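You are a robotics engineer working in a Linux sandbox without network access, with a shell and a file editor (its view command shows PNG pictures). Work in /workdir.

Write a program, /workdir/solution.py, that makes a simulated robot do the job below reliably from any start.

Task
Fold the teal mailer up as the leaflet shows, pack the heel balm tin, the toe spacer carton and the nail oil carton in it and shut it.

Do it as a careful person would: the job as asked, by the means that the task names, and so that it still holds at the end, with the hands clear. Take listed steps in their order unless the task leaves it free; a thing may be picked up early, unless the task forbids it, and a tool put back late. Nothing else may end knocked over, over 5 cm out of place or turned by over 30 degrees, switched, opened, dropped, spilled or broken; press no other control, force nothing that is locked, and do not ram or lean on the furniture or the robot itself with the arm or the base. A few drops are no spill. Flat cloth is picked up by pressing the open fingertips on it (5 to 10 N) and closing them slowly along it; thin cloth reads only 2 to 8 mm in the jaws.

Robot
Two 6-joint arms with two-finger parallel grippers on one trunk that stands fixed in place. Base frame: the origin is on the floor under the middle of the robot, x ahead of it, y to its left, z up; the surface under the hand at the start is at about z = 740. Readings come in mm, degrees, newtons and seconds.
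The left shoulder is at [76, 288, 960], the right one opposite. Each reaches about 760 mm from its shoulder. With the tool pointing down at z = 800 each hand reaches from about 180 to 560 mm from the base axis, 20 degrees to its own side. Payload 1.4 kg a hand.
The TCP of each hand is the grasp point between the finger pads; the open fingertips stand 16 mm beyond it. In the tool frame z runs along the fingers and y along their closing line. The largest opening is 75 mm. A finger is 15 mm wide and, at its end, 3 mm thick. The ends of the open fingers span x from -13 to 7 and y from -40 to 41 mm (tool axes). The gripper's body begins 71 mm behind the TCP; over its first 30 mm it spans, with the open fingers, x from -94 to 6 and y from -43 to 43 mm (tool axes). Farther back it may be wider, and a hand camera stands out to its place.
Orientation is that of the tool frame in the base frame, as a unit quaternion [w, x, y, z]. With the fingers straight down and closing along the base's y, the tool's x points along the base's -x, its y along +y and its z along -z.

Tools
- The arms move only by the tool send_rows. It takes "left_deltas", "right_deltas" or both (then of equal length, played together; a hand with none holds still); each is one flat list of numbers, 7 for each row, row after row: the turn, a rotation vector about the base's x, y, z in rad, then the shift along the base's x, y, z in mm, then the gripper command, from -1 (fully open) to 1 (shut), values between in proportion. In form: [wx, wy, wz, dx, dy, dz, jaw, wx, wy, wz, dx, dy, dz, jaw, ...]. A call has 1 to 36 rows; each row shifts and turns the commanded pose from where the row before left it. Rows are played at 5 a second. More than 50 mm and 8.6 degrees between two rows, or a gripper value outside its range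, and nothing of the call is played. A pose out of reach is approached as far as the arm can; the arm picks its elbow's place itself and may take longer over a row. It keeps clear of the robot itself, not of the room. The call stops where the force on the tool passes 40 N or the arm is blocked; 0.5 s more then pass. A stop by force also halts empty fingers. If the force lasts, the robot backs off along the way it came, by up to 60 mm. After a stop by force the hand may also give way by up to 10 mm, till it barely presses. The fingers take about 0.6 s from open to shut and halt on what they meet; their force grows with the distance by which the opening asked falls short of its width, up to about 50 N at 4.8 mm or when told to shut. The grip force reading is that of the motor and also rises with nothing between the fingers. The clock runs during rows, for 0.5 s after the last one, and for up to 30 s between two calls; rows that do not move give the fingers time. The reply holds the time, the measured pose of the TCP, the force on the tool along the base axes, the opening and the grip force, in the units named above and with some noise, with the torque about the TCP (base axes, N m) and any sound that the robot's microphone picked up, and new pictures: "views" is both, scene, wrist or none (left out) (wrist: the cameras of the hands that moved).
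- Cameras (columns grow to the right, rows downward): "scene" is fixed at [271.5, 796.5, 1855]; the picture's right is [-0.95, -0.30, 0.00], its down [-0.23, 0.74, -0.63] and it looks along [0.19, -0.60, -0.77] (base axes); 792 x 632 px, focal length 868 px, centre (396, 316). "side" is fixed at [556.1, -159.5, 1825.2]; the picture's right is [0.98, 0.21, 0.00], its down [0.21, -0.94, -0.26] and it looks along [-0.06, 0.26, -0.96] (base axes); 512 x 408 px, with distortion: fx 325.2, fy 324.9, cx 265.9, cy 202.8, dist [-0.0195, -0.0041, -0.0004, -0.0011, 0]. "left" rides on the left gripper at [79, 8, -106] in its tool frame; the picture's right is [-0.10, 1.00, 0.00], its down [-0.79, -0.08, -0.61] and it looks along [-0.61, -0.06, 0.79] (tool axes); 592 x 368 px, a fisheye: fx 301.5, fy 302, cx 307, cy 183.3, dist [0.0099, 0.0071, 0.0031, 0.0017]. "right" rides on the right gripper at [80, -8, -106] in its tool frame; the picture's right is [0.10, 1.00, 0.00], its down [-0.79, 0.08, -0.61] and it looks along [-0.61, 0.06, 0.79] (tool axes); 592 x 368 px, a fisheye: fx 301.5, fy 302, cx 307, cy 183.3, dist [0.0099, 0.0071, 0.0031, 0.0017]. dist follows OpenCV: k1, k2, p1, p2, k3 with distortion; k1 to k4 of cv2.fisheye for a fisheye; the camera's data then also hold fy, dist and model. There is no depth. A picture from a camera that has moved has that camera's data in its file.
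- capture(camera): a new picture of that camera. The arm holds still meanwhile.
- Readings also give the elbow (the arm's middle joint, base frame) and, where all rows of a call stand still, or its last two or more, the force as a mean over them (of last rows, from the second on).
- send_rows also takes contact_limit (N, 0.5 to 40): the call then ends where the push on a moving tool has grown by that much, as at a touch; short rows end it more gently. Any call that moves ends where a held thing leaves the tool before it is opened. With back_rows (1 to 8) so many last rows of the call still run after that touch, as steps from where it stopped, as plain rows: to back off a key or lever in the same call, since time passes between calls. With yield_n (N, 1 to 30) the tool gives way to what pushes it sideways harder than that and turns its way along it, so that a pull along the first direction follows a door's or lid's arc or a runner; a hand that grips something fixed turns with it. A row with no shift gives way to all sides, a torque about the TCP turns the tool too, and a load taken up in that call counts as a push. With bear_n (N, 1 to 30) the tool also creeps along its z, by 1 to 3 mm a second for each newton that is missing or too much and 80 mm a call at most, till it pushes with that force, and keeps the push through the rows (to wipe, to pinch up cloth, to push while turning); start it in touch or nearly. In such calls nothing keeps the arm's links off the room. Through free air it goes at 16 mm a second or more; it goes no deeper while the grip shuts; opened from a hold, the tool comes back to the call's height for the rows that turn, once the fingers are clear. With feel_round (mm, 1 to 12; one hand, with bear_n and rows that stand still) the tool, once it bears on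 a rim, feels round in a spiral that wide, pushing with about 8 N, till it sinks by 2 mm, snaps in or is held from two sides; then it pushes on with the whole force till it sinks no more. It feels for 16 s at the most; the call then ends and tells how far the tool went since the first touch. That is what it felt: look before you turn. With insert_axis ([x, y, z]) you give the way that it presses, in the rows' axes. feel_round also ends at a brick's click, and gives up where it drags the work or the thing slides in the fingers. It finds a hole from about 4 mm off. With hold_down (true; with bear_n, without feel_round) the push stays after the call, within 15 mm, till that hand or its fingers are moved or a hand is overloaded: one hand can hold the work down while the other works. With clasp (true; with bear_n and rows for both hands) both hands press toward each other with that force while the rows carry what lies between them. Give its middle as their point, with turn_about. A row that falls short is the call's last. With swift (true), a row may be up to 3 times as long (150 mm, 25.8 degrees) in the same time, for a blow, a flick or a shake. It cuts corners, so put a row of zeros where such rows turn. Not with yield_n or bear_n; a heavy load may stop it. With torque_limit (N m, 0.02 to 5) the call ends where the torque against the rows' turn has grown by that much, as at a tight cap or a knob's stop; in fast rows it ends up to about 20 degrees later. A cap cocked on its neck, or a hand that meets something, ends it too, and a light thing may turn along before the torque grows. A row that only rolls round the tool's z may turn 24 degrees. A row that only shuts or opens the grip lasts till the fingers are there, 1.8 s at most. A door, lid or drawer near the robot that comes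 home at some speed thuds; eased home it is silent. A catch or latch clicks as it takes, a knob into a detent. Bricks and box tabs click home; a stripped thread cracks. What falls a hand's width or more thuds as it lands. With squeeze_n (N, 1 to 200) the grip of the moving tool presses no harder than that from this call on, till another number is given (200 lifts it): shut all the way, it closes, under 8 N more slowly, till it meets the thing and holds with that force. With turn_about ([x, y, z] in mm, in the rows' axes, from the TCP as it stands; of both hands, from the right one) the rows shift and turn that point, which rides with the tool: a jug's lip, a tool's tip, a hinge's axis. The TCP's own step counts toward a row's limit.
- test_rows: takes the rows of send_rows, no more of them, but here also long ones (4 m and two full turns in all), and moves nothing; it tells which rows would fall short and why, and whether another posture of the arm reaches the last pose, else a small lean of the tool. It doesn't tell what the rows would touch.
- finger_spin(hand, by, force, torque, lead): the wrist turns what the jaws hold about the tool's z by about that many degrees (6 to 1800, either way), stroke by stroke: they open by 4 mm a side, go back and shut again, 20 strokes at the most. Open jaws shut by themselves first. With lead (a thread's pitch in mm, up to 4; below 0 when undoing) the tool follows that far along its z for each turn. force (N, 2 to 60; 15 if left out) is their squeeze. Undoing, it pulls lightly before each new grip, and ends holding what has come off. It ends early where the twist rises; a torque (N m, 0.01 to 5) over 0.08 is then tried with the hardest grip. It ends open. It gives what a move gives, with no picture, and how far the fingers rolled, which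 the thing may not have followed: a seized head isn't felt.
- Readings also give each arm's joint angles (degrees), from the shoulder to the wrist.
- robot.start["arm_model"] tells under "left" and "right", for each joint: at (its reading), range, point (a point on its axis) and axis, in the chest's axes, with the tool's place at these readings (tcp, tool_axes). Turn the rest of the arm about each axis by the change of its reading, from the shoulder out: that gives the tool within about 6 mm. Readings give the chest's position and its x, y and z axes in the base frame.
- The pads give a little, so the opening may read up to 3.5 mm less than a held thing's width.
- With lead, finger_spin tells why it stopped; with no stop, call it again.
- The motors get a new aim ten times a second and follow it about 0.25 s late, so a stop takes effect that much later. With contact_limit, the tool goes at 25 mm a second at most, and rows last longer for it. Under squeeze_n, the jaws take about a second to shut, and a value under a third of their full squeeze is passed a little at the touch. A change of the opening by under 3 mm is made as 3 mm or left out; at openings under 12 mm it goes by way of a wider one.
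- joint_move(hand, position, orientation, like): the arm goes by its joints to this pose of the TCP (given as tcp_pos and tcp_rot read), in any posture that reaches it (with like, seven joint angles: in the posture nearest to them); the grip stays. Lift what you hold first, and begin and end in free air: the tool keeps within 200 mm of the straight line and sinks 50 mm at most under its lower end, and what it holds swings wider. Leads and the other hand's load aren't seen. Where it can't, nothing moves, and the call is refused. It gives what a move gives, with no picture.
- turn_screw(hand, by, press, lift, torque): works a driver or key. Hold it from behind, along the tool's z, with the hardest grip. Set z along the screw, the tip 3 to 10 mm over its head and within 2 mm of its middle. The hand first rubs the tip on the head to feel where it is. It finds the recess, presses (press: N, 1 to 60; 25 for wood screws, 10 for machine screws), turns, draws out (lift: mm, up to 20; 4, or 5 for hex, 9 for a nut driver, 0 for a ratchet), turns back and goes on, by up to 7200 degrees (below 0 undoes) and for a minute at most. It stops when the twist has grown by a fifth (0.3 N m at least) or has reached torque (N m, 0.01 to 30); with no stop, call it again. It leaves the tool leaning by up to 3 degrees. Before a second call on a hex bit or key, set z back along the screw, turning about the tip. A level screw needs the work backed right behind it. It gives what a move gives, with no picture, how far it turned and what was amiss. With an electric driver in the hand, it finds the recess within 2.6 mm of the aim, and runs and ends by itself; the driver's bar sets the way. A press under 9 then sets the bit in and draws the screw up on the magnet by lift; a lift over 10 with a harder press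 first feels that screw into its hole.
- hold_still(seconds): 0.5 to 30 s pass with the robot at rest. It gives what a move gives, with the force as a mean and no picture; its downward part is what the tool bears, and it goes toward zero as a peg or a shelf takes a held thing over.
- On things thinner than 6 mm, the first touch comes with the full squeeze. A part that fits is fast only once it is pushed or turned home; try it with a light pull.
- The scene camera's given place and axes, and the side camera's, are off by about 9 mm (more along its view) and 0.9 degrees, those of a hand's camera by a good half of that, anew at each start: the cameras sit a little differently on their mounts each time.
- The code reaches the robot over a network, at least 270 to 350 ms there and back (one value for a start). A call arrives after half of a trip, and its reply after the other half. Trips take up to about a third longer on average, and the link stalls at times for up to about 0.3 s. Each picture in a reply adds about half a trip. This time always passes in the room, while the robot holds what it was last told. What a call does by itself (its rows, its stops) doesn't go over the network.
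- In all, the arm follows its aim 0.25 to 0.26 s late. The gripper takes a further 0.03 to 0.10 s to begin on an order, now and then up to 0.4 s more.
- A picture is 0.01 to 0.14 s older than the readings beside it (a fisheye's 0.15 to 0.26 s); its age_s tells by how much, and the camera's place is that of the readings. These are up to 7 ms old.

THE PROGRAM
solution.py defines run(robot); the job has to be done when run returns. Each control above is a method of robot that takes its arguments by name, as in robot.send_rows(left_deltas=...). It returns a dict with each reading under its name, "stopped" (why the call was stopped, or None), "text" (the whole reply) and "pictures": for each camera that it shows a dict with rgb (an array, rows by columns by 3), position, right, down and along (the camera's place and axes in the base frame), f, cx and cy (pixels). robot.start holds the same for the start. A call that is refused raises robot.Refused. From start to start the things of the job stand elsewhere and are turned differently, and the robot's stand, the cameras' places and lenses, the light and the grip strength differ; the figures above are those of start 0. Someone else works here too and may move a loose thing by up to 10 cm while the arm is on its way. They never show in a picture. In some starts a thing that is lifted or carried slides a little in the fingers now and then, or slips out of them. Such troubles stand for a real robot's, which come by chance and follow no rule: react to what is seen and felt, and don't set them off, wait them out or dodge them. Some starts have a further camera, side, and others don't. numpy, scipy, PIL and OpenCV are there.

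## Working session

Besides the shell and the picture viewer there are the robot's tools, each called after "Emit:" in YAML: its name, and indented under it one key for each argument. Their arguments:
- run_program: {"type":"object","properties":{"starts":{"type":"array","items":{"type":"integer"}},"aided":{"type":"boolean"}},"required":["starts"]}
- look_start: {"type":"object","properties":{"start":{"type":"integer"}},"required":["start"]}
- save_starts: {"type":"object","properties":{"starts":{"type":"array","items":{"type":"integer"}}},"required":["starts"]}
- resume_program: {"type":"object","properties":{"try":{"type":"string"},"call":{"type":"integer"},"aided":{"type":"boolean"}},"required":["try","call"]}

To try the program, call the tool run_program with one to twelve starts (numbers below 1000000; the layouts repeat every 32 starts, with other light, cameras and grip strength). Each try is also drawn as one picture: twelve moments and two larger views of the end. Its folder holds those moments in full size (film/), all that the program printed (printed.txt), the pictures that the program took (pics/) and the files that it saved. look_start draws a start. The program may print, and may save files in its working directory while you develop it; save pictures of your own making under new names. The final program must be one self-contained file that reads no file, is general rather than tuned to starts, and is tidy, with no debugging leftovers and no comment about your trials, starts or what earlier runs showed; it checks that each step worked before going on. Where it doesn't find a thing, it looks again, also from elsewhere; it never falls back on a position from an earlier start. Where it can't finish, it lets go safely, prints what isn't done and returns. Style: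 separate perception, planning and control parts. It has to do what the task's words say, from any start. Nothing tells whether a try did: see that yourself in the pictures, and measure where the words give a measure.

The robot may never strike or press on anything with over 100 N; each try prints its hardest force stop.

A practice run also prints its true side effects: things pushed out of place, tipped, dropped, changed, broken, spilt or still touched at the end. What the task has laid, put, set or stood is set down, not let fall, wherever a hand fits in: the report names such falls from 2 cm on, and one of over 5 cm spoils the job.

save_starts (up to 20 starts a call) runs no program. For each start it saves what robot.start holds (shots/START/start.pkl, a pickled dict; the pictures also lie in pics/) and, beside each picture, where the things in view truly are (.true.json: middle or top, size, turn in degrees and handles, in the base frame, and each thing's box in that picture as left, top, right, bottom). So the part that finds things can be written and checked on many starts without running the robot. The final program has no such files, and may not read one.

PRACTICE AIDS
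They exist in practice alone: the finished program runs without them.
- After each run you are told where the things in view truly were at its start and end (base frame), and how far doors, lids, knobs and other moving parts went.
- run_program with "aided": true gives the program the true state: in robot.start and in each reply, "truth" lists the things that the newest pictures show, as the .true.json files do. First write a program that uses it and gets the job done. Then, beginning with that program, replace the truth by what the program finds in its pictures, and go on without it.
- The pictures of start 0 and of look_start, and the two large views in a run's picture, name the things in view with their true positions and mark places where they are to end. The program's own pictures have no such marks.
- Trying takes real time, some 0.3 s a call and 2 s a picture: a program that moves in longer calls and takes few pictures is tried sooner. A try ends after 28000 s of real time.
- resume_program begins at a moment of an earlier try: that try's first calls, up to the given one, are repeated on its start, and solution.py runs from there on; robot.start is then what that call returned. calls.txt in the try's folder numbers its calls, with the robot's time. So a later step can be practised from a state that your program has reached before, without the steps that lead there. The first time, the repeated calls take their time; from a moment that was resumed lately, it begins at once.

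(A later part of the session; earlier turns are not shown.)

```bash
cd /workdir && cat src/10_geom.py src/20_arm.py src/30_mailer.py
```

```text
"""Folds a die-cut mailer, packs three things in it and shuts it.

Lengths are in mm, angles in degrees and forces in N.  The mailer's frame has
its origin on the table under the middle of the base, x toward the lid, y to
the left and z up.
"""
import collections
import itertools
import re
from functools import partial

import cv2
import numpy as np

# ======================================================================
# Geometry
# ======================================================================

X, Y, Z = np.eye(3)
DOWN = np.diag([-1., 1., -1.])
TABLE_Z = 740.


def vec(*values):
    return np.array(values, float)


def sin(angle):
    return np.sin(np.radians(angle))


def cos(angle):
    return np.cos(np.radians(angle))


def wrap(angle):
    return (angle + 180.) % 360. - 180.


def heading(azimuth):
    return np.stack([cos(azimuth), sin(azimuth), 0. * azimuth], -1)


def unit(v):
    return v / (np.linalg.norm(v, axis=-1, keepdims=True) + 1e-12)


def axis_rotation(axis, angle):
    """Rotation (or a stack of them) about coordinate axis 0, 1 or 2."""
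    c, s = cos(angle), sin(angle)
    i, j = (axis + 1) % 3, (axis + 2) % 3
    R = np.zeros(np.shape(angle) + (3, 3))
    R[..., axis, axis] = 1.
    R[..., i, i] = R[..., j, j] = c
    R[..., j, i], R[..., i, j] = s, -s
    return R


def rx(angle):
    return axis_rotation(0, angle)


def ry(angle):
    return axis_rotation(1, angle)


def rz(angle):
    return axis_rotation(2, angle)


def rotation(turn):
    """Rotation matrix of a rotation vector in degrees."""
    return cv2.Rodrigues(np.radians(np.asarray(turn, float)))[0]


def turn_of(R):
    """Rotation vector, in degrees, of a rotation matrix."""
    return np.degrees(cv2.Rodrigues(R)[0][:, 0])


def from_quaternion(q):
    w, v = q[0], np.array(q[1:], float)
    return rotation(unit(v) * 2 * np.degrees(np.arctan2(np.linalg.norm(v), w)))


def apply(R, v):
    return (R @ np.asarray(v, float)[..., None])[..., 0]


def transposed(R):
    return np.swapaxes(R, -1, -2)


def frame_of(place):
    """Rotation and origin of a thing that stands at (x, y, yaw) on the table."""
    return rz(place[2]), vec(place[0], place[1], TABLE_Z)


# ======================================================================
# Model of the robot
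# ======================================================================

SIDE = {'left': 1., 'right': -1.}
OTHER = {'left': 'right', 'right': 'left'}
JOINT_LOW = vec(-148, -88, 2, -88, 2, -118)
JOINT_HIGH = vec(173, 118, 175, 88, 178, 118)
JOINT_STIFFNESS = vec(1.25, 1.25, 1.5, .35, .23, .2)     # N m per degree
UPPER_ARM, FOREARM, WRIST_LINK, ELBOW_BEND = 264., 252.3, 73.9, 13.76
WRIST_TO_TCP = vec(44., 0., 166.3)
TIP = vec(0., 0., 16.)
OPEN = 75.


def shoulder(hand):
    return vec(60., 300. * SIDE[hand], 960.)


def forward(hand, q):
    """Shoulder, elbow, wrist, wrist centre, TCP and tool axes at joint angles q."""
    s = SIDE[hand]
    q = np.moveaxis(np.asarray(q, float), -1, 0)
    swing = rz(-s * q[0])
    start = shoulder(hand) + 20. * swing[..., 0]
    elbow = start + UPPER_ARM * (swing @ ry(q[1]))[..., 2]
    wrist = elbow + FOREARM * (swing @ ry(q[1] + q[2] - ELBOW_BEND))[..., 2]
    pitched = swing @ ry(q[1] + q[2] + q[3])
    centre = wrist + WRIST_LINK * pitched[..., 2]
    R = pitched @ rx(s * (90. - q[4])) @ rz(-s * q[5])
    return start, elbow, wrist, centre, centre + R @ WRIST_TO_TCP, R


def inverse(hand, p, R):
    """Joint angles for a tool pose, and how far inside the arm's limits it is."""
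    s = SIDE[hand]
    d = p - R @ WRIST_TO_TCP - shoulder(hand)
    swing = np.degrees(np.arctan2(d[..., 1], d[..., 0]))
    M = rz(-swing) @ R
    pitch = (np.degrees(np.arctan2(M[..., 0, 2], M[..., 2, 2])) + 30.) % 360. - 30.
    yaw = np.degrees(np.arcsin(np.clip(-M[..., 1, 2], -1., 1.)))
    N = rx(-yaw) @ ry(-pitch) @ M
    roll = np.degrees(np.arctan2(N[..., 1, 0], N[..., 0, 0]))
    out = np.hypot(d[..., 0], d[..., 1]) - 20. - WRIST_LINK * sin(pitch)
    up = d[..., 2] - WRIST_LINK * cos(pitch)
    span = np.hypot(out, up)
    fold = (span ** 2 - UPPER_ARM ** 2 - FOREARM ** 2) / (2 * UPPER_ARM * FOREARM)
    elbow = np.degrees(np.arccos(np.clip(fold, -1., 1.)))
    lift = np.degrees(np.arctan2(out, up)
                      - np.arctan2(FOREARM * sin(elbow), UPPER_ARM + FOREARM * cos(elbow)))
    q = np.stack([-s * swing, lift, elbow + ELBOW_BEND, pitch - lift - elbow - ELBOW_BEND,
                  90. - s * yaw, -s * roll], -1)
    margin = np.minimum(q - JOINT_LOW, JOINT_HIGH - q).min(-1)
    return q, np.minimum(margin, 0.5 * (UPPER_ARM + FOREARM - span))


def wind_up(hand, q, point, force):
    """How far beyond each of a stack of postures to command the joints for a push at a tool point."""
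    *_, p, R = forward(hand, q[:, None] + np.vstack([np.zeros(6), 0.01 * np.eye(6)]))
    moved = p + apply(R, point[:, None])
    levers = (moved[:, 1:] - moved[:, :1]) / 1000. / np.radians(0.01)
    return apply(levers, force) / JOINT_STIFFNESS


def hand_shape():
    """Balls that stand for the hand: centres, radii and the finger (0: none) of each."""
    balls = []
    depth = (0, 16, 36, 46, 61, 78)
    back_edge, thickness = (-6, -20, -48, -62, -94, -94), (3, 7, 14, 18, 24, 24)
    for finger, d in itertools.product((1, -1), (0, 6, 12, 19, 27, 36, 46, 56, 68)):
        back, half = np.interp(d, depth, back_edge), np.interp(d, depth, thickness) / 2
        for x in np.linspace(7 - half, back + half, 2 + d // 19):
            balls.append((x, finger * half, 16 - d, half, finger))
    balls += [(x, y, -78, 17, 0) for x in (-9, -32, -55, -79) for y in (-28, 0, 28)]
    balls += [(-44, 0, z, 34, 0) for z in (-115, -140, -166, -185)]
    balls += [(x, 0, z, r, 0) for x, z, r in ((5, -135, 9), (20, -131, 8), (35, -127, 8),
                                              (50, -122, 8), (63, -118, 8), (83, -111, 20))]
    balls = np.array(balls, float)
    return balls[:, :3], balls[:, 3], balls[:, 4]


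HAND_CENTRES, HAND_RADII, HAND_FINGER = hand_shape()
RADII = np.r_[HAND_RADII, [34., 34., 36., 42.], [40.] * 7, [40.] * 5]
IS_FINGER = np.r_[HAND_FINGER != 0, [False] * 16]
IS_CAMERA = np.r_[HAND_CENTRES[:, 0] > 10., [False] * 16]
FROM_TIP = np.r_[16. - HAND_CENTRES[:, 2], [300.] * 16]


def arm_balls(hand, q, opening):
    """Centres of the balls that cover hand and arm, for a stack of postures."""
    start, elbow, wrist, centre, p, R = forward(hand, q)
    local = HAND_CENTRES + opening[:, None, None] / 2 * HAND_FINGER[:, None] * Y
    across = heading(90. - SIDE[hand] * q[:, 0])
    motor, above = np.cross(unit(centre - wrist), across), np.cross(unit(wrist - elbow), across)
    links = [a[:, None] + (b - a)[:, None] * np.arange(1, n + 1)[:, None] / n for a, b, n in (
        (centre, centre + 74. * motor, 2), (centre, wrist, 2),
        (wrist + 10. * above, elbow + 25. * above, 7), (elbow, start, 5))]
    return np.concatenate([local @ transposed(R) + p[:, None]] + links, 1)


def gap_to_trunk(balls):
    """Room between each ball of hand and wrist and the plate that carries the arms."""
    b = balls[:, :-12]
    ahead = np.maximum(b[..., 0] - np.where(IS_CAMERA[:-12], 150., 183.), 0.)
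    return np.hypot(ahead, np.maximum(b[..., 2] - 880., 0.)) - RADII[:-12] - 12.


def gap_between_arms(a, b):
    """Room between the arms beyond what the robot itself insists on."""
    big = RADII > 6.
    a, b, r = a[:, big], b[:, big], (RADII + np.where(IS_CAMERA, 4., 12.))[big]
    square = (a * a).sum(2)[:, :, None] + (b * b).sum(2)[:, None] - 2 * a @ transposed(b)
    return (np.sqrt(np.maximum(square, 0.)) - r[:, None] - r).min((1, 2))


# ======================================================================
# Model of the mailer
# ======================================================================

CARD = 2.8
HALF_DEPTH, HALF_WIDTH, WALL = 61.5, 103., 63.2
FLANK = {1: 'left', -1: 'right'}


class Panel:
    """A flat part of the blank; it folds up about a crease on its parent."""

    def __init__(self, name, parent, crease, inward, corners):
        self.name, self.parent = name, parent
        self.crease = vec(*crease, 0.)
        self.inward = inward
        self.axis = np.cross(Z, heading(inward))
        self.corners = np.c_[np.array(corners, float), np.zeros(len(corners))]


def blank_panels():
    def mirrored(corners):
        return [(u, -v) for u, v in corners[::-1]]

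    def rectangle(u0, u1, v0, v1):
        return [(u0, v0), (u1, v0), (u1, v1), (u0, v1)]

    rounded = [(283 + 18 * cos(a), 69.5 + 18 * sin(a)) for a in (0, 45, 90)]
    ear = [(64.5, 99.8), (122.7, 99.8), (120.5, 134), (106.5, 158), (68, 158), (64.5, 154)]
    wing = [(128, 91.8), (236, 91.8), (218, 146.5), (178, 146.5), (158, 134), (140, 119), (130, 104)]
    inner = [(-58.5, 173.1), (58.5, 173.1), (55.5, 234.7), (-55.5, 234.7)]
    panels = [
        Panel('base', None, (0, 0), 0, rectangle(-61.5, 61.5, -103, 103)),
        Panel('front', 'base', (-61.5, 0), 0, rectangle(-124.7, -61.5, -99.8, 99.8)),
        Panel('back', 'base', (61.5, 0), 180, rectangle(61.5, 124.7, -99.8, 99.8)),
        Panel('lid', 'back', (124.7, 0), 180, rectangle(124.7, 244, -91.8, 91.8)),
        Panel('tuck', 'lid', (244, 0), 180, [(244, -87.5)] + mirrored(rounded) + rounded + [(244, 87.5)])]
    for s, flank in FLANK.items():
        for name, parent, v, corners in (
                ('front ear', 'front', 99.8, [(-u, v) for u, v in ear[::-1]]),
                ('back ear', 'back', 99.8, ear),
                ('outer', 'base', 103., rectangle(-62.5, 62.5, 103, 166.4)),
                ('top', flank + ' outer', 166.4, rectangle(-58.5, 58.5, 166.4, 173.1)),
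                ('inner', flank + ' top', 173.1, inner),
                ('wing', 'lid', 91.8, wing)):
            panels.append(Panel(f'{flank} {name}', parent, (0, s * v), -90 * s,
                                corners if s > 0 else mirrored(corners)))
    return panels


PANELS = blank_panels()
INDEX = {panel.name: i for i, panel in enumerate(PANELS)}


def panel_borders():
    """Outward normals and offsets of the borders of each panel, padded to eight."""
    normals, offsets = np.zeros((len(PANELS), 8, 3)), np.zeros((len(PANELS), 8))
    for i, panel in enumerate(PANELS):
        n = unit(np.cross(np.roll(panel.corners, -1, 0) - panel.corners, Z))
        normals[i, :len(n)], offsets[i, :len(n)] = n, (n * panel.corners).sum(1)
    return normals, offsets


BORDER_NORMALS, BORDER_OFFSETS = panel_borders()


def panel_frames(angles):
    """Rotation and shift of each panel in the mailer's frame, for (stacks of) crease angles."""
    R = np.zeros(angles.shape + (3, 3))
    p = np.zeros(angles.shape + (3,))
    R[..., 0, :, :], p[..., 0, :] = np.eye(3), CARD / 2 * Z
    for i, panel in enumerate(PANELS[1:], 1):
        axis = int(np.argmax(np.abs(panel.axis)))
        fold = axis_rotation(axis, angles[..., i] * panel.axis[axis])
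        up = INDEX[panel.parent]
        R[..., i, :, :] = R[..., up, :, :] @ fold
        p[..., i, :] = p[..., up, :] + apply(R[..., up, :, :], panel.crease - fold @ panel.crease)
    return R, p


def offsets_from_panels(points, frames):
    """How far points (n, m, 3) lie beside each panel, and how far before its inner face."""
    R, p = frames
    planes = np.concatenate([BORDER_NORMALS @ transposed(R), R[..., None, :, 2]], 2)
    offsets = apply(planes, p)
    offsets[..., :8] += BORDER_OFFSETS
    n = len(points)
    heights = planes.reshape(n, -1, 3).astype('f') @ transposed(points).astype('f')
    heights = heights.reshape(n, len(PANELS), 9, -1) - offsets[..., None].astype('f')
    return np.maximum(heights[:, :, :8].max(2), 0.), heights[:, :, 8]


class Mailer:
    """Where the mailer stands, (x, y, yaw), and how far each crease is folded."""

    def __init__(self, place, angles=None, locked=()):
        self.place = np.array(place, float)
        self.angles = np.zeros(len(PANELS)) if angles is None else np.array(angles, float)
        self.locked = dict(locked)

    def __getitem__(self, name):
        return self.angles[INDEX[name]]

    def __setitem__(self, name, angle):
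        self.angles[INDEX[name]] = angle

    def moved(self, place):
        return Mailer(place, self.angles, self.locked)

    def folded(self, folds):
        other = self.moved(self.place)
        for name, angle in folds.items():
            other[name] = angle
        return other

    def lock(self, folds):
        """Notes that tabs now keep these creases at these angles."""
        self.locked.update(folds)
        self.angles = self.folded(folds).angles

    def in_line(self, name):
        """A panel and those of its flaps that are not yet folded."""
        return [name] + [p.name for p in PANELS if p.parent == name and abs(self[p.name]) < 20.]

    def on_panel(self, name, u, v):
        """A point of the flat blank as it now stands, and the way that folds its panel on."""
        R, p = panel_frames(self.angles)
        i = INDEX[name]
        return R[i] @ vec(u, v, 0.) + p[i], R[i][:, 2]

    def outlines(self):
        """The corners of each panel in the robot's frame."""
        R, p = panel_frames(self.angles)
        turn, origin = frame_of(self.place)
        return [(panel.corners @ R[i].T + p[i]) @ turn.T + origin for i, panel in enumerate(PANELS)]
```

```bash
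cd /workdir && cat src/40_sight.py src/42_sight2.py
```

```text
# ======================================================================
# Perception: pictures, and the mailer's edges in them
# ======================================================================

# What is estimated: each camera's error on its mount (shift, turn), each arm's lasting and
# passing joint offsets, the mailer's place and its crease angles.
MOUNT = {'scene': slice(0, 6), 'left': slice(6, 12), 'right': slice(12, 18)}
OFFSET = {'left': slice(18, 24), 'right': slice(24, 30)}
PLAY = {'left': slice(30, 36), 'right': slice(36, 42)}
PLACE, ANGLES = slice(42, 45), slice(45, 45 + len(PANELS))
OUTLINE, CUT, FOLD = range(3)


class Picture:
    """A picture, white-balanced, with the lens and the given pose of its camera."""

    def __init__(self, camera, data, reading):
        self.camera = camera
        U, _, V = np.linalg.svd(np.c_[data['right'], data['down'], data['along']])
        self.R, self.p = U @ V, vec(*data['position'])
        self.focal = vec(data['f'], data.get('fy', data['f']))
        self.centre = vec(data['cx'], data['cy']) - .5
        self.fisheye = data['dist'] if data.get('model') == 'fisheye' else None
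        self.joints = {hand: inverse(hand, *tool_pose(reading, hand))[0] for hand in SIDE}
        self.openings = {hand: reading[hand + '_width'] for hand in SIDE}
        rgb = cv2.GaussianBlur(data['rgb'].astype('f'), (0, 0), .7)
        high, low = rgb.max(2), rgb.min(2)
        grey = (low > 70.) & (high < 250.) & (low > .74 * high)
        if grey.sum() > 1000:
            white = np.median(rgb[grey] / rgb[grey].mean(1, keepdims=True), 0)
            rgb /= white
        self.rgb = rgb
        red, green, blue = np.moveaxis(rgb, 2, 0)
        self.shades = np.dstack([(green + blue) / 2 - red, (green + blue) / 2, np.abs(green - blue)])
        self.hidden = np.zeros(rgb.shape[:2], 'f')

    def pose(self, states):
        """The camera's true axes and place according to (a stack of) states."""
        R, p = self.R, self.p
        if self.camera in SIDE:
            q = self.joints[self.camera]
            *_, p_read, R_read = forward(self.camera, q)
            *_, p_true, R_true = forward(self.camera, q + joint_offsets(states, self.camera))
            turn = R_true @ R_read.T
            R, p = turn @ R, p_true + turn @ (p - p_read)
        error = states[..., MOUNT[self.camera]]
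        return (R @ rx(error[..., 3]) @ ry(error[..., 4]) @ rz(error[..., 5]),
                p + apply(R, error[..., :3]))

    def project(self, states, points):
        """Column and row of points (..., n, 3) of the robot's frame."""
        R, p = self.pose(states)
        seen = (points - p[..., None, :]) @ R
        if self.fisheye is None:
            return seen[..., :2] / np.maximum(seen[..., 2:], 1.) * self.focal + self.centre
        off_axis = np.linalg.norm(seen[..., :2], axis=-1, keepdims=True) + 1e-9
        angle = np.arctan2(off_axis, seen[..., 2:])
        bent = angle * np.polyval([*self.fisheye[::-1], 1.], angle ** 2)
        return seen[..., :2] * bent / off_axis * self.focal + self.centre

    def sample(self, image, pixels, outside=0.):
        return cv2.remap(image, pixels.astype('f'), None, cv2.INTER_LINEAR,
                         borderMode=cv2.BORDER_CONSTANT, borderValue=outside)

    def mask_robot(self, state):
        """Marks the pixels in which the arms may be."""
        hidden = np.zeros(self.hidden.shape, np.uint8)
        for hand, q in self.joints.items():
            balls = arm_balls(hand, (q + joint_offsets(state, hand))[None], vec(self.openings[hand]))[0]
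            if hand == self.camera:
                keep = (FROM_TIP < 100.) & ~IS_CAMERA
            else:
                keep = np.full(len(balls), True)
            R, p = self.pose(state)
            distances = np.linalg.norm(balls - p, axis=1)
            keep &= (balls - p) @ R[:, 2] > .3 * distances
            radii = self.focal[0] * (RADII + 2.) / distances + 2.
            for centre, radius in zip(self.project(state, balls)[keep], radii[keep]):
                cv2.circle(hidden, (int(centre[0] + .5), int(centre[1] + .5)), int(radius + .5), 1, -1)
        self.hidden = cv2.morphologyEx(hidden, cv2.MORPH_CLOSE, np.ones((9, 9), np.uint8)).astype('f')

    def behind_mailer(self, state, height):
        """The pixels in which the mailer hides whatever is lower than some height."""
        R, p = placed_frames(state)
        points = apply(R[EDGE_PANEL], EDGE_POINT) + p[EDGE_PANEL]
        pixels = np.clip(self.project(state, points), -2000., 2000.).astype(np.int32)
        high, mask = points[:, 2] > TABLE_Z + height, np.zeros(self.hidden.shape, np.uint8)
        for panel in np.unique(EDGE_PANEL[high]):
            cv2.fillPoly(mask, [pixels[high & (EDGE_PANEL == panel)]], 1)
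        return mask


def tool_pose(reading, hand):
    return vec(*reading[hand + '_tcp_pos']), from_quaternion(reading[hand + '_tcp_rot'])


def joint_offsets(states, hand):
    return states[..., OFFSET[hand]] + states[..., PLAY[hand]]


def ramp(value, low, high):
    return np.clip((value - low) / (high - low), 0., 1.)


def tealness(shades):
    chroma, brightness, hue_off = np.moveaxis(shades, -1, 0)
    return ramp((chroma - .7 * hue_off) / (brightness + 8.), .15, .35)


def border_samples(spacing=5.):
    """Points on the panels' borders: panel, point, outward normal, and the crease there (0: a cut)."""
    found = []
    for i, panel in enumerate(PANELS):
        for a, b, normal in zip(panel.corners, np.roll(panel.corners, -1, 0), BORDER_NORMALS[i]):
            count = int(np.linalg.norm(b - a) / spacing)
            for point in a + (b - a) * (np.arange(count)[:, None] + .5) / max(count, 1):
                if panel.name == 'front' and point[0] < -120. and abs(point[1]) < 13.:
                    continue        # the thumb notch
                beyond = (BORDER_NORMALS @ (point + .3 * normal) <= BORDER_OFFSETS).all(1)
                found.append((i, point, normal, max(i, int(np.argmax(beyond))) if beyond.any() else 0))
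    return map(np.array, zip(*found))


EDGE_PANEL, EDGE_POINT, EDGE_NORMAL, EDGE_CREASE = border_samples()


def placed_frames(states):
    """Rotation and shift of each panel in the robot's frame."""
    R, p = panel_frames(states[..., ANGLES])
    turn = rz(states[..., PLACE][..., None, 2])
    origin = states[..., None, PLACE] * (X + Y) + TABLE_Z * Z
    return turn @ R, apply(turn, p) + origin


def first_panel(frames, eye, points):
    """The panel that each ray from the eye through a point meets first (-1: none), and how far along."""
    R, p = frames
    start = apply(transposed(R), eye - p)
    ways = (points - eye) @ R
    along = (CARD / 2 * np.sign(start[:, 2:]) - start[:, 2:]) / (ways[..., 2] + 1e-9)
    hits = start[:, None] + along[..., None] * ways
    within = (hits @ transposed(BORDER_NORMALS) <= BORDER_OFFSETS[:, None] + .3).all(2)
    along = np.where(within & (along > 0.), along, np.inf)
    return np.where(np.isfinite(along.min(0)), along.argmin(0), -1), along.min(0)


class Edges:
    """The points of the mailer's edges that a picture should show in some state, and what it does show."""

    def __init__(self, picture, state):
        self.picture = picture
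        frames = R, p = placed_frames(state)
        eye = picture.pose(state)[1]
        face = np.sign(((eye - p) * R[:, :, 2]).sum(1))[EDGE_PANEL]
        bend = np.tan(np.radians(np.minimum(state[ANGLES][EDGE_CREASE], 90.) / 2))
        local = EDGE_POINT + CARD / 2 * face[:, None] * (Z - bend[:, None] * EDGE_NORMAL)
        points = apply(R[EDGE_PANEL], local) + p[EDGE_PANEL]
        pixels = picture.project(state, points)
        index = np.nonzero(picture.sample(picture.hidden, pixels[None], 1.)[0] < .1)[0]
        panel, points, pixels = EDGE_PANEL[index], points[index], pixels[index]

        outward = apply(R[panel], EDGE_NORMAL[index])
        lengthwise, ray = np.cross(R[panel, :, 2], outward), points - eye
        across = unit(np.cross(lengthwise, ray))
        across *= np.sign((across * outward).sum(1, keepdims=True))
        grain = np.linalg.norm(ray, axis=1) / picture.focal[0]
        (inner, _), (outer, depth), (farther, _) = (
            first_panel(frames, eye, points + across * step * grain[:, None]) for step in (-3.5, 3., 6.))
        cut_width = CARD * -(unit(ray) * outward).sum(1) / grain * (EDGE_CREASE[index] == 0)
        tilt = np.abs((R[panel, :, 2] * R[outer, :, 2]).sum(1))
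        kind = np.select([(outer < 0) & (farther < 0), cut_width > 1., (outer >= 0) & (tilt < cos(35.))],
                         [OUTLINE, CUT, FOLD], -1)
        tangent = picture.project(state, points + lengthwise) - pixels
        normal = unit(tangent[:, ::-1] * (1., -1.))
        normal *= np.sign((normal * (picture.project(state, points + across) - pixels)).sum(1, keepdims=True))
        keep = (inner == panel) & (kind >= 0) & ((depth > .97) | (EDGE_CREASE[index] > 0))
        self.panel, self.local, self.kind = panel[keep], local[index][keep], kind[keep]
        self.pixels, self.normal = pixels[keep], normal[keep]
        self.noise = np.hypot(.6, .8 / grain[keep])
        self.weight = np.minimum(np.linalg.norm(tangent[keep], axis=1) / 4., .25) * vec(1., .6, .5)[self.kind]

    def shifts(self, states, frames):
        """How far each point moves along its normal in each of a stack of states."""
        R, p = frames
        points = apply(R[:, self.panel], self.local) + p[:, self.panel]
        return ((self.picture.project(states, points) - self.pixels) * self.normal).sum(2)

    def candidates(self, reach):
        """Offsets along each normal at which there is an edge of the right kind, and their strengths."""
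        n, half = len(reach), int(reach.max()) + 5
        steps = np.arange(-half, half + 1.)
        line = self.pixels[:, None] + steps[:, None] * self.normal[:, None]
        aside = (self.normal[:, ::-1] * (1., -1.))[:, None]
        shades = sum(self.picture.sample(self.picture.shades, line + k * aside) for k in (-1.5, 0., 1.5)) / 3
        free = self.picture.sample(self.picture.hidden, line, 1.) < .1

        def at(values, offset):
            return values[:, 4 + offset:len(steps) - 4 + offset]

        teal, chroma, light = tealness(shades), shades[..., 0], np.log(shades[..., 1] + 6.)
        drop = (at(chroma, -1) - at(chroma, 1)) / np.maximum(at(chroma, -3), 15.)
        slope = np.where((self.kind == FOLD)[:, None], 2.5 * np.abs(at(light, 1) - at(light, -1)), drop)
        beyond = np.choose(self.kind[:, None], [1. - at(teal, 3), 1., at(teal, 3)])
        strength = (ramp(slope, .12, .4) * at(teal, -3) * beyond * at(free, -2) * at(free, 2))[:, 1:-1]
        before, here, after = slope[:, :-2], slope[:, 1:-1], slope[:, 2:]
        strength *= (here >= before) & (here > after) & (np.abs(steps[5:-5]) <= reach[:, None])
        offsets = steps[5:-5] + .5 * (after - before) / np.maximum(2 * here - before - after, 1e-3)
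        best = np.argsort(-strength * (1. - .3 * np.abs(steps[5:-5]) / half), 1)[:, :4]
        rows = np.arange(n)[:, None]
        return np.clip(offsets[rows, best], -half, half), strength[rows, best]


class Fit:
    """The state that best explains the edges in some pictures, given a mean and a root of its covariance."""

    def __init__(self, pictures, mean, root, start=None, spreads=(1., .4, .12, .04)):
        self.pictures, self.mean, self.root = pictures, mean, root
        self.z = np.zeros(root.shape[1]) if start is None else start
        self.information = np.eye(root.shape[1])
        self.random = np.random.default_rng(0)
        self.score, self.agreement = -np.inf, 0.
        for spread in spreads:
            self.improve(spread)

    @property
    def state(self):
        return self.mean + self.root @ self.z

    def improve(self, spread):
        """Searches along the normals, as far as this share of the uncertainty may take each point."""
        state = self.state
        self.edges = [e for e in (Edges(picture, state) for picture in self.pictures) if len(e.panel)]
        if not self.edges:
            return
        varied = state + .01 * self.root.T
        frames = placed_frames(varied)
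        slopes = [100. * e.shifts(varied, frames).T for e in self.edges]
        doubts = [spread * np.linalg.norm(A, axis=1) for A in slopes]
        found = [e.candidates(np.clip(3.5 * d + 3. * e.noise, 5., 110.)) for e, d in zip(self.edges, doubts)]
        A, doubt, offsets, strengths = map(np.concatenate, (slopes, doubts, *zip(*found)))
        noise, weight, kind = (np.concatenate([getattr(e, key) for e in self.edges])
                               for key in ('noise', 'weight', 'kind'))
        steps = self.random.normal(0., 1.2 * spread, (int(4 + 20 * spread), len(self.z)))
        steps[0] = 0.
        for share in (1., .6, .35, .2, .1, .05, .02, 0., 0.):
            width = np.hypot(1.5 * noise, share * doubt)
            misses = offsets - (steps @ A.T)[..., None]
            likeness = strengths * np.exp(-.5 * (misses / width[:, None]) ** 2)
            belief = likeness / (likeness.sum(2, keepdims=True) + .12)
            stiffness = weight / np.hypot(noise, share * doubt) ** 2
            information = np.eye(len(self.z)) + (A.T * (stiffness * belief.sum(2))[:, None]) @ A
            pull = (stiffness * (belief * offsets).sum(2)) @ A - self.z
            steps = np.linalg.solve(information, pull[..., None])[..., 0]
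        match = likeness.max(2)
        scores = np.log(vec(.2, .5, .6)[kind] + 6. * match) @ weight - .5 * ((self.z + steps) ** 2).sum(1)
        best = np.argmax(scores)
        self.z, self.score, self.information = self.z + steps[best], scores[best], information[best]
        outline = weight * (kind == OUTLINE)
        self.agreement = outline @ (match[best] > .2) / (outline.sum() + 1.)
        self.match = match[best]

    def covariance(self):
        return self.root @ np.linalg.solve(self.information, self.root.T)


def root_of(covariance):
    values, vectors = np.linalg.eigh(covariance)
    keep = values > 1e-4
    return vectors[:, keep] * np.sqrt(values[keep])


def fingertips_in(picture, predicted):
    """Column and row of the two dark fingertips near where they are predicted, or None."""
    light, found = picture.rgb.max(2), []
    for column, row in np.round(predicted).astype(int):
        window = light[row - 32:row + 48, column - 40:column + 41]
        dark = window < 1.35 * np.percentile(window[-8:], 12) + 22.
        _, labels = cv2.connectedComponents(dark.astype(np.uint8))
        finger = labels == np.argmax(np.bincount(labels[-1], dark[-1]))
        widths = finger.sum(1)
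        top = int(np.argmax(widths >= 2))
        if not (0 < top < 60 and 7 <= widths[top + 8] <= 15 and 14 <= widths[top + 19] <= 27):
            return None
        found.append((column - 40 + np.nonzero(finger[top:top + 3])[1].mean(), row - 32 + top))
    return np.array(found)


class Sight:
    """Keeps an estimate of the cameras, the arms' offsets and the mailer up to date (a Kalman filter)."""

    def __init__(self):
        self.doubt = np.zeros(ANGLES.stop)
        self.doubt[MOUNT['scene']] = 5., 5., 9., .7, .7, .7
        for hand in SIDE:
            self.doubt[MOUNT[hand]] = 3., 3., 5.5, .4, .4, .4
            self.doubt[OFFSET[hand]] = 1., 1.3, 1.7, 2.5, 2.5, 3.
            self.doubt[PLAY[hand]] = .25, .35, .35, .45, .45, .45
        self.mean, self.covariance = np.zeros(ANGLES.stop), np.diag(self.doubt ** 2)
        self.joints = None

    @property
    def offsets(self):
        return {hand: joint_offsets(self.mean, hand) for hand in SIDE}

    def calibrate_mount(self, picture):
        """Takes the place of the open fingertips in a hand's picture into account."""
        hand = picture.camera
        states = self.mean + np.vstack([np.zeros(len(self.mean)), .01 * np.eye(len(self.mean))])
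        *_, p, R = forward(hand, picture.joints[hand] + joint_offsets(states, hand))
        tips = p[:, None] + np.array([(6.5, 39.2, 13.7), (6.5, -39.2, 13.7)]) @ transposed(R)
        pixels = picture.project(states, tips).reshape(len(states), 4)
        found = fingertips_in(picture, pixels[0].reshape(2, 2))
        if found is None:
            return False
        H = 100. * (pixels[1:] - pixels[0]).T
        gain = self.covariance @ H.T @ np.linalg.inv(H @ self.covariance @ H.T + .8 * np.eye(4))
        self.mean += gain @ (found.ravel() - pixels[0])
        self.covariance -= gain @ H @ self.covariance
        return True

    def prepare(self, pictures):
        """Moves on to the time of new pictures; the passing offsets of an arm change with its posture."""
        kept, joints = np.where(self.doubt > 0., .999, 1.), pictures[0].joints
        for hand in self.joints or ():
            kept[PLAY[hand]] = np.exp(-np.abs(joints[hand] - self.joints[hand]).max() / 15.)
        self.mean, self.joints = self.mean * kept, joints
        self.covariance = self.covariance * np.outer(kept, kept) + np.diag((1. - kept ** 2) * self.doubt ** 2)
        for picture in pictures:
            picture.mask_robot(self.mean)

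    def fit_from(self, pictures, box, place_doubt, angle_doubts, handicap=0.):
        mean, covariance = self.mean.copy(), self.covariance.copy()
        mean[PLACE], mean[ANGLES] = box.place, box.angles
        covariance[PLACE, PLACE] += np.diag(vec(1., 1., .3) ** 2) * place_doubt ** 2
        covariance[ANGLES, ANGLES] += np.diag(np.r_[0., angle_doubts[1:]] ** 2)
        for name, angle in box.locked.items():
            i = ANGLES.start + INDEX[name]
            mean[i], covariance[i], covariance[:, i] = angle, 0., 0.
        fit = Fit(pictures, mean, root_of(covariance))
        fit.score -= handicap
        return fit

    def track(self, pictures, box, touched):
        """Finds the mailer from where it is expected; a fold that was just made may have failed."""
        before = self.mean[ANGLES]
        changed = np.abs(box.angles - before) > 4.
        doubts = np.where(changed, 9., np.where(before > 5., 3., 1.) * (1. if touched else .3))
        near = 7. if touched else 1.
        fits = [self.fit_from(pictures, box, near, doubts), self.fit_from(pictures, box, 25., doubts, 4.)]
        for i in np.nonzero(changed)[0]:
            best = max(fits, key=lambda fit: fit.score)
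            for angle in {before[i], (before[i] + box.angles[i]) / 2, box.angles[i] - 18., box.angles[i] + 18.}:
                guess = Mailer(best.state[PLACE], np.where(changed, best.state[ANGLES], box.angles), box.locked)
                guess.angles[i] = angle
                fits.append(self.fit_from(pictures, guess, near, doubts, 4.))
        return max(fits, key=lambda fit: fit.score)

    def search(self, pictures, box):
        """Finds the mailer wherever it is, turned any way."""
        R, p = panel_frames(box.angles)
        middle = (apply(R[EDGE_PANEL], EDGE_POINT) + p[EDGE_PANEL]).mean(0)
        doubts, fits = np.where(box.angles > 5., 6., .3), []
        for x, y in strongest_spots(pictures, self.mean, 'teal', middle[2], 200, 2):
            guesses = [box.moved(vec(x, y, yaw) - rz(yaw) @ (middle * (X + Y))) for yaw in range(-180, 180, 20)]
            rough = sorted((self.fit_from(pictures[:1], guess, 35., doubts) for guess in guesses), key=lambda fit: -fit.score)
            fits += [self.fit_from(pictures, box.moved(fit.state[PLACE]), 20., doubts) for fit in rough[:3]]
        return max(fits, key=lambda fit: fit.score)

    def update(self, pictures, box, touched):
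        """Brings the mailer's place and angles in line with new pictures; tells whether they show it."""
        first = self.joints is None
        self.prepare(pictures)
        fit = self.search(pictures, box) if first else self.track(pictures, box, touched)
        if fit.agreement < .65:
            fit = max(fit, self.search(pictures, box), key=lambda f: f.score + 8. * (f is fit))
        self.fit = fit
        if fit.agreement < .45:
            return False
        self.mean, self.covariance = fit.state, fit.covariance()
        box.place, box.angles = self.mean[PLACE].copy(), self.mean[ANGLES].copy()
        return True
```

```bash
cd /workdir && cat src/44_things.py src/50_plan.py
```

```text
# ======================================================================
# Perception: the table, the board and the things on it
# ======================================================================

def top_view(picture, state, image, xs, ys, height):
    """An image of a picture as it lies on a level plane (rows along x), and where it is in sight."""
    points = np.stack(np.broadcast_arrays(xs[:, None], ys, TABLE_Z + height), -1)
    pixels = picture.project(state, points.reshape(-1, 3)).reshape(len(xs), len(ys), 2)
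    return picture.sample(image, pixels), picture.sample(picture.hidden, pixels, 1.) < .1


def colour_share(picture, colour):
    """How much each pixel looks like a named colour, from 0 to 1."""
    if colour == 'teal':
        return tealness(picture.shades)
    red, green, blue = np.moveaxis(np.log(picture.rgb + 5.), 2, 0)
    r, b = red - green, blue - green
    if colour == 'white':
        return (1. - ramp(np.hypot(r, b), .09, .2)) * ramp(green, 3.4, 4.)
    if colour == 'wood':
        return ramp(np.minimum(1.6 * r, -b), .1, .18) * (1. - ramp(r, .3, .45))
    return {'orange': ramp(np.minimum(r, -b), .24, .44), 'purple': ramp(np.minimum(1.5 * r, b), .1, .35),
            'green': ramp(np.minimum(-r, -1.6 * b), .17, .35)}[colour]


def strongest_spots(pictures, state, colour, height, size, count):
    """The places on the table with the most of a colour within a square of some size."""
    xs, ys = np.arange(140., 800., 4.), np.arange(-720., 620., 4.)
    total, seen = 0., 0.
    for picture in pictures:
        share, in_sight = top_view(picture, state, colour_share(picture, colour), xs, ys, height)
        total, seen = total + share * in_sight, seen + in_sight
    density = cv2.blur((total / (seen + .5)).astype('f'), (size // 4, size // 4))
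    spots = []
    for _ in range(count):
        i, j = np.unravel_index(np.argmax(density), density.shape)
        spots.append((xs[i], ys[j]))
        cv2.circle(density, (int(j), int(i)), size // 3, 0., -1)
    return spots


def surface_points(thing):
    """Points on and around a thing (its top at z = 0): place, the way it faces, and the weights
    with which the thing's own colour there, and anything but wood or teal, speak for it."""
    def spread(half, count):
        return np.linspace(1. - half, half - 1., count)

    long, wide = thing.half
    if long == wide:
        rings = [(r * heading(a), r) for r in (8., 15., 19., 22., 26., 28.) for a in np.arange(0., 360., 300. / r)]
        return map(np.array, zip(*((point, Z, (1., .4) if r < long else (-1., -.47)) for point, r in rings)))
    rim = [(vec(x, s * wide, 0.), s * Y) for s in (1, -1) for x in spread(long, 15)]
    rim += [(vec(s * long, y, 0.), s * X) for s in (1, -1) for y in spread(wide, 8)]
    if thing.colour == 'wood':
        points = [(point + step * out, Z, (-np.sign(step), 0.)) for point, out in rim for step in (-9., -3., 3., 9.)]
        return map(np.array, zip(*points))
    points = [(vec(x, y, 0.), Z, (1. if y > .42 * wide else -1., .4)) for x in spread(long, 13) for y in spread(wide, 10)]
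    for point, out in rim:
        for step in (1.5, 4.):
            points += [(point + step * out, -out, (-.5, -.6)), (point + step * out - thing.height * Z, out, (-.5, -.6))]
        if out[1] >= 0.:
            points += [(point - share * thing.height * Z, out, (.7, 0.)) for share in (.1, .5, .9)]
    return map(np.array, zip(*points))


def find_thing(pictures, state, thing, seeds, doubt, turn_doubt=100.):
    """Fits a thing's faces to the colours in the pictures: its place, and the share of it that agrees."""
    points, normals, weights = surface_points(thing)
    evidence = []
    for picture in pictures:
        ground = np.maximum(colour_share(picture, 'wood'), colour_share(picture, 'teal'))
        layers = np.dstack([colour_share(picture, thing.colour), .5 - ground, np.ones_like(ground)])
        hidden = np.maximum(picture.hidden, picture.behind_mailer(state, thing.top))
        evidence.append(layers * (1. - hidden)[..., None])

    def agreement(places):
        turn = rz(places[:, 2])
        world = points @ transposed(turn) + np.c_[places[:, :2], np.full(len(places), TABLE_Z + thing.top)][:, None]
        gained = possible = 0.
        for picture, image in zip(pictures, evidence):
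            facing = ramp((unit(picture.pose(state)[1] - world) * (normals @ transposed(turn))).sum(2), 0., .2)
            values = picture.sample(image, picture.project(state, world)) * facing[..., None]
            gained += (values[..., :2] * weights).sum((1, 2))
            possible += values[..., 2] @ (np.maximum(weights[:, 0], 0.) + .5 * np.abs(weights[:, 1]))
        return gained, possible

    random = np.random.default_rng(0)
    places, scale = np.array(seeds, float), vec(doubt, doubt, turn_doubt)
    for count in (500, 300, 200, 150, 150, 100, 100, 100, 100):
        varied = np.resize(places, (count, 3)) + random.normal(0., 1., (count, 3)) * scale
        places = np.vstack([places, varied])
        places = places[np.argsort(-agreement(places)[0])[:count // 12]]
        scale *= (.62, .62, .5 if scale[2] > 4. else .7)
    gained, possible = agreement(places[:1])
    return places[0], gained[0] / (possible[0] + 30.)


def table_edge(pictures, state, behind):
    """The x of the table's near edge, which is nearer than `behind`: a straight step from grey to anything else."""
    xs, ys = np.arange(110., behind, 2.), np.arange(-420., 480., 6.)
    support = np.zeros(len(xs) - 6)
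    for picture in pictures:
        light, in_sight = top_view(picture, state, np.log(picture.rgb + 10.), xs, ys, 0.)
        grey = top_view(picture, state, colour_share(picture, 'white'), xs, ys, 0.)[0]
        teal = top_view(picture, state, colour_share(picture, 'teal'), xs, ys, 0.)[0]
        step = ramp(np.linalg.norm(light[6:] - light[:-6], axis=2), .08, .3) * ramp(light[6:, :, 1], 4.3, 4.7)
        votes = step * grey[6:] * (1. - teal[:-6]) * in_sight[6:] * in_sight[:-6]
        support += np.convolve(votes.sum(1), np.ones(5) / 5, 'same')
    return xs[3:-3][np.argmax(support)], support.max()
# ======================================================================
# Planning: hand poses, rehearsal of a move, choice of its postures
# ======================================================================

PARK = vec(-25, 5, 90, 82, 65, -30)
ANYHOW, FROM_OUTSIDE = 1, 2


class Trouble(Exception):
    """A step did not go as it should."""


class Way:
    """A waypoint: the tool's `point` is to be `at` a place, with axes R.

    What is left out stays as it was.  `force` is the push that the hand is to
    exert, `shut` tells the fingers to squeeze (`opening` is then what they are
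    expected to reach), `touch` tells which panels the fingers may lie
    against, and how, and `folds` the crease angles that are expected there.
    """

    KEPT = ('at', 'R', 'point', 'opening', 'shut', 'force', 'touch')

    def __init__(self, at=None, R=None, point=None, opening=None, shut=None, force=None,
                 touch=None, folds=None, place=None, frame=None, step=25., turn=6., rows=1):
        self.at, self.R, self.point, self.opening = at, R, point, opening
        self.shut, self.force, self.touch = shut, force, touch
        self.folds, self.place, self.frame = folds or {}, place, frame
        self.step, self.turn, self.rows = step, turn, rows

    def following(self, last, place):
        """This waypoint in the robot's frame, filled in from the one before."""
        turn, origin = frame_of(place if self.frame is None else self.frame)
        full = Way(step=self.step, turn=self.turn, rows=self.rows)
        for key in self.KEPT:
            value = getattr(self, key)
            if value is None:
                value = getattr(last, key)
            elif key in ('at', 'R', 'force'):
                value = turn @ value + (origin if key == 'at' else 0.)
            setattr(full, key, value)
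        return full

    def tcp(self):
        return self.at - self.R @ self.point


def free_way(hand, q, opening):
    *_, p, R = forward(hand, q)
    return Way(p + R @ TIP, R, TIP, opening, False, np.zeros(3), {})


class Track:
    """The poses on the way from one full waypoint to the next."""

    def __init__(self, a, b, coarse=False):
        swing = turn_of(b.R @ a.R.T)
        length, angle = np.linalg.norm(b.at - a.at), np.linalg.norm(swing)
        if coarse:
            count = max(length / 30., angle / 15., 1.)
        else:
            count = max(length / b.step, angle / b.turn, np.linalg.norm(b.force - a.force) / 3.,
                        b.rows)
        self.share = share = np.arange(1., np.ceil(count) + 1.) / np.ceil(count)
        self.R = np.array([rotation(swing * t) @ a.R for t in share])
        self.point, self.force = self.between(a.point, b.point), self.between(a.force, b.force)
        self.p = self.between(a.at, b.at) - apply(self.R, self.point)
        self.opening = self.between(a.opening, b.opening)

    def between(self, a, b):
        return a + np.multiply.outer(self.share, b - a)


class Block:
    """Something on the table that the hands and the mailer have to keep clear of."""

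    def __init__(self, place, half, top):
        self.place, self.half, self.top = np.array(place, float), np.array(half, float), top

    def gap(self, points):
        turn, origin = frame_of(self.place)
        local = (points - origin) @ turn
        beside = np.maximum(np.abs(local[..., :2]) - self.half, 0.)
        return np.sqrt((beside ** 2).sum(-1) + np.maximum(local[..., 2] - self.top, 0.) ** 2)


class Item(Block):
    """One of the things to be packed; its long side lies along its yaw."""

    def __init__(self, name, colour, half, height, squeeze=None):
        super().__init__((0., 0., 0.), half, height)
        self.name, self.colour, self.height, self.squeeze = name, colour, height, squeeze
        self.round = half[0] == half[1]

    @property
    def bottom(self):
        return self.top - self.height


def room_around(balls, places, frames, blocks, touch=None):
    """Room between an arm and each of: mailer, table, other things, trunk; per posture.

    Toward the fingertips less room is asked for, and none at the tips themselves.
    """
    turn = rz(places[:, 2])
    local = (balls[:, :-5] - np.c_[places[:, :2], np.full(len(places), TABLE_Z)][:, None]) @ turn
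    beside, before = offsets_from_panels(local, frames)
    gaps = np.hypot(beside, before) - CARD / 2 - RADII[:-5]
    if touch is not None:
        pose, panel = np.nonzero(touch)
        behind = np.where((beside[pose, panel] < 1.) & (touch[pose, panel] == FROM_OUTSIDE)[:, None],
                          7. - before[pose, panel] - RADII[:-5], 99.)
        gaps[pose, panel] = np.where(IS_FINGER[:-5], behind, gaps[pose, panel])
    counted = FROM_TIP[:-5] > 10.
    scale = np.clip(FROM_TIP[:-5] / 50., 0.25, 1.)
    near = [gaps.min(1), local[..., 2] - RADII[:-5], np.full(local.shape[:2], 99.)]
    for block in blocks:
        near[2] = np.minimum(near[2], block.gap(balls[:, :-5]) - RADII[:-5])
    return np.c_[np.stack([(g / scale)[:, counted].min(1) for g in near], 1),
                 gap_to_trunk(balls).min(1)]


class Mover:
    """What rehearsing a move and making it have in common."""

    def __init__(self, box, stance, blocks):
        self.box, self.stance, self.blocks = box, stance, blocks
        self.grips, self.load = {}, None

    def advance(self, hand, way, coarse=False):
        """Takes over a waypoint; gives the track to it and the mailer as it was before."""
        before = self.box.folded({})
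        if way.place is not None:
            self.box.place = np.array(way.place, float)
        for name, angle in way.folds.items():
            self.box[name] = angle
        last, self.stance[hand] = self.stance[hand], way.following(self.stance[hand], self.box.place)
        return Track(last, self.stance[hand], coarse), before

    def here(self, hand):
        """Place of the hand's tool point and its axes, in the mailer's frame."""
        turn, origin = frame_of(self.box.place)
        return (self.stance[hand].at - origin) @ turn, turn.T @ self.stance[hand].R


class Rehearsal(Mover):
    """Goes through a move in thought and tells how much room it leaves."""

    def __init__(self, start):
        super().__init__(start.box.folded({}), dict(start.stance), list(start.blocks))
        self.grips, self.load, self.samples = dict(start.grips), start.load, []

    def note(self, places, angles, moving=None, track=None):
        sample, n = {'places': places, 'angles': angles}, len(places)
        for hand, way in self.stance.items():
            touch = np.zeros((n, len(PANELS)), int)
            for name, how in way.touch.items():
                touch[:, INDEX[name]] = how
            if hand == moving:
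                sample[hand] = track.p, track.R, track.opening, track.point, track.force, touch
            else:
                standing = way.tcp(), way.R, way.opening, way.point, way.force
                sample[hand] = *(np.array([part] * n, float) for part in standing), touch
        self.samples.append(sample)

    def reach(self, hand, way):
        self.stance[hand] = way.following(free_way(hand, PARK, self.stance[hand].opening), self.box.place)
        self.imagine({})

    def move(self, hand, *ways, **_):
        for way in ways:
            track, before = self.advance(hand, way, coarse=True)
            self.note(track.between(before.place, self.box.place),
                      track.between(before.angles, self.box.angles), hand, track)

    def park(self, hand):
        self.stance[hand] = free_way(hand, PARK, self.stance[hand].opening)

    def imagine(self, folds):
        """Also asks for room with the creases at these angles."""
        self.note(self.box.place[None].copy(), self.box.folded(folds).angles[None])

    def look(self, *_, **__):
        pass

    def look_at(self, _):
        pass

    def push_home(self, *_, **__):
        pass

    def until_clicks(self, _, attempts):
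        return attempts[:1]

    def check_grip(self, *_, **__):
        pass

    def margins(self):
        """For each pose: the room of each arm (limits, four kinds of gap), then between the arms."""
        places, angles = (np.concatenate([s[key] for s in self.samples]) for key in ('places', 'angles'))
        frames = panel_frames(angles)
        columns, commanded = [], []
        for hand in SIDE:
            p, R, opening, point, force, touch = map(np.concatenate, zip(*(s[hand] for s in self.samples)))
            q, margin = inverse(hand, p, R)
            balls = arm_balls(hand, q, opening) + (p - forward(hand, q)[4])[:, None]
            room = room_around(balls, places, frames, self.blocks, touch)
            hard = np.linalg.norm(force, axis=1) > 5.
            if hard.any():
                q = q[hard] + wind_up(hand, q[hard], point[hard], force[hard])
                balls[hard] = arm_balls(hand, q, opening[hard])
                margin[hard] = np.minimum(margin[hard], np.minimum(q - JOINT_LOW, JOINT_HIGH - q).min(1))
                room[hard, -1] = gap_to_trunk(balls[hard]).min(1)
            columns += [2. * margin[:, None], room]
            commanded.append(balls)
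        return np.hstack(columns + [gap_between_arms(*commanded)[:, None]])


def tunable(**limits):
    """Marks a move whose named arguments may be chosen: (least, usual, most) for each."""
    def mark(move):
        move.limits = limits
        return move
    return mark


def rate(start, move, choice):
    """A smooth measure of the room that a move leaves, and the least room."""
    rehearsal = Rehearsal(start)
    move(rehearsal, **choice)
    margins = rehearsal.margins()
    least = margins.min()
    return least - 4. * np.log(np.exp((least - margins) / 4.).sum(1).mean()), least


def tune(start, move, options, enough=10., trials=160):
    """The arguments for a move, near to those of one of the options, that leave room; and that room."""
    random = np.random.default_rng(0)
    names = list(move.limits)
    low, usual, high = np.array([move.limits[name] for name in names], float).reshape(-1, 3).T
    rated = []
    for option in options:
        choice = {**dict(zip(names, usual)), **option}
        rated.append((*rate(start, move, choice), choice))
        if rated[-1][1] >= enough:
            return choice, rated[-1][1]
    best = None
    for score, least, choice in sorted(rated, key=lambda r: -r[0])[:3]:
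        values = first = vec(*(choice[name] for name in names))
        spread = 0.08
        for _ in range(trials if names else 0):
            change = random.normal(0., spread, len(names)) * (high - low)
            if random.random() < .2:
                change = (first - values) * random.random()
            varied = np.clip(values + change * (random.random(len(names)) < 0.4), low, high)
            trial = {**choice, **dict(zip(names, varied))}
            new_score, new_least = rate(start, move, trial)
            new_score -= 8. * (((varied - first) / (high - low)) ** 2).sum()
            spread = np.clip(spread * (1.3 if new_score > score else 0.96), 0.02, 0.2)
            if new_score > score:
                score, least, choice, values = new_score, new_least, trial, varied
            if least >= enough:
                return choice, least
        if best is None or least > best[1]:
            best = choice, least
    return best


def free_route(start, hand, q_from, q_to, opening, bulk):
    """Postures by which an arm gets through free air from one posture to another."""
    other = start.stance[OTHER[hand]]
    other_balls = arm_balls(OTHER[hand], inverse(OTHER[hand], other.tcp(), other.R)[0][None],
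                            vec(other.opening))
    R, p = panel_frames(start.box.angles)

    def room(q):
        n = len(q)
        balls = arm_balls(hand, q, np.full(n, opening))
        frames = np.broadcast_to(R, (n,) + R.shape), np.broadcast_to(p, (n,) + p.shape)
        around = room_around(balls, np.tile(start.box.place, (n, 1)), frames, start.blocks)
        tips = balls[:, FROM_TIP < 1.]
        turn, origin = frame_of(start.box.place)
        beside = np.hypot(*offsets_from_panels((tips - origin) @ turn, frames)).min((1, 2)) - bulk
        return np.c_[around, tips[..., 2].min(1) - TABLE_Z - bulk, beside, gap_between_arms(balls, other_balls)].min(1)

    nodes = [q_from, q_to, PARK]
    random = np.random.default_rng(0)
    for q in (q_from, q_to, (q_from + q_to) / 2):
        *_, tcp, axes = forward(hand, q)
        shifts = [60 * Z, 120 * Z, 190 * Z, -60 * axes[:, 2], -120 * axes[:, 2]]
        shifts += list(random.normal(0., 70., (14, 3)) + 70 * Z)
        lifted, margin = inverse(hand, tcp + np.array(shifts), np.tile(axes, (len(shifts), 1, 1)))
        nodes += list(lifted[margin > 3.]) + [(q + PARK) / 2 + random.normal(0., 10., 6) for _ in range(4)]
    nodes = np.clip(nodes, JOINT_LOW + 2., JOINT_HIGH - 2.)
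    nodes[:2] = q_from, q_to
    own = room(nodes)
    tcp = forward(hand, nodes)[4]
    length = (np.linalg.norm(tcp[:, None] - tcp, axis=2)
              + 3. * np.abs(nodes[:, None] - nodes).max(2) + 30.)
    for asked in (25., 12., 4.):
        cost = length.copy()
        unfit = np.nonzero(own[2:] < asked)[0] + 2
        cost[unfit] = cost[:, unfit] = np.inf
        checked = set()
        while True:
            route = shortest_route(cost)
            if route is None:
                break
            for i, j in zip(route, route[1:]):
                if (i, j) not in checked:
                    checked.add((i, j))
                    share = np.linspace(0., 1., int(length[i, j] / 15.) + 2)
                    need = np.minimum(np.minimum(own[i] - 4. + 0.1 * share * length[i, j],
                                                 own[j] - 4. + 0.1 * (1. - share) * length[i, j]), asked)
                    if (room(nodes[i] + share[:, None] * (nodes[j] - nodes[i])) < need).any():
                        cost[i, j] = cost[j, i] = np.inf
                        break
            else:
                return nodes[route]
    raise Trouble(f'the {hand} arm finds no free way')


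def shortest_route(cost):
    """Cheapest chain of nodes from node 0 to node 1, or None."""
    total, came_from = cost[0].copy(), np.zeros(len(cost), int)
    total[0] = 0.
    for _ in range(4):
        via = total[:, None] + cost
        better = via.min(0) < total
        came_from[better], total[better] = via.argmin(0)[better], via.min(0)[better]
    if not np.isfinite(total[1]):
        return None
    route = [1]
    while route[-1]:
        route.append(int(came_from[route[-1]]))
    return route[::-1]
```

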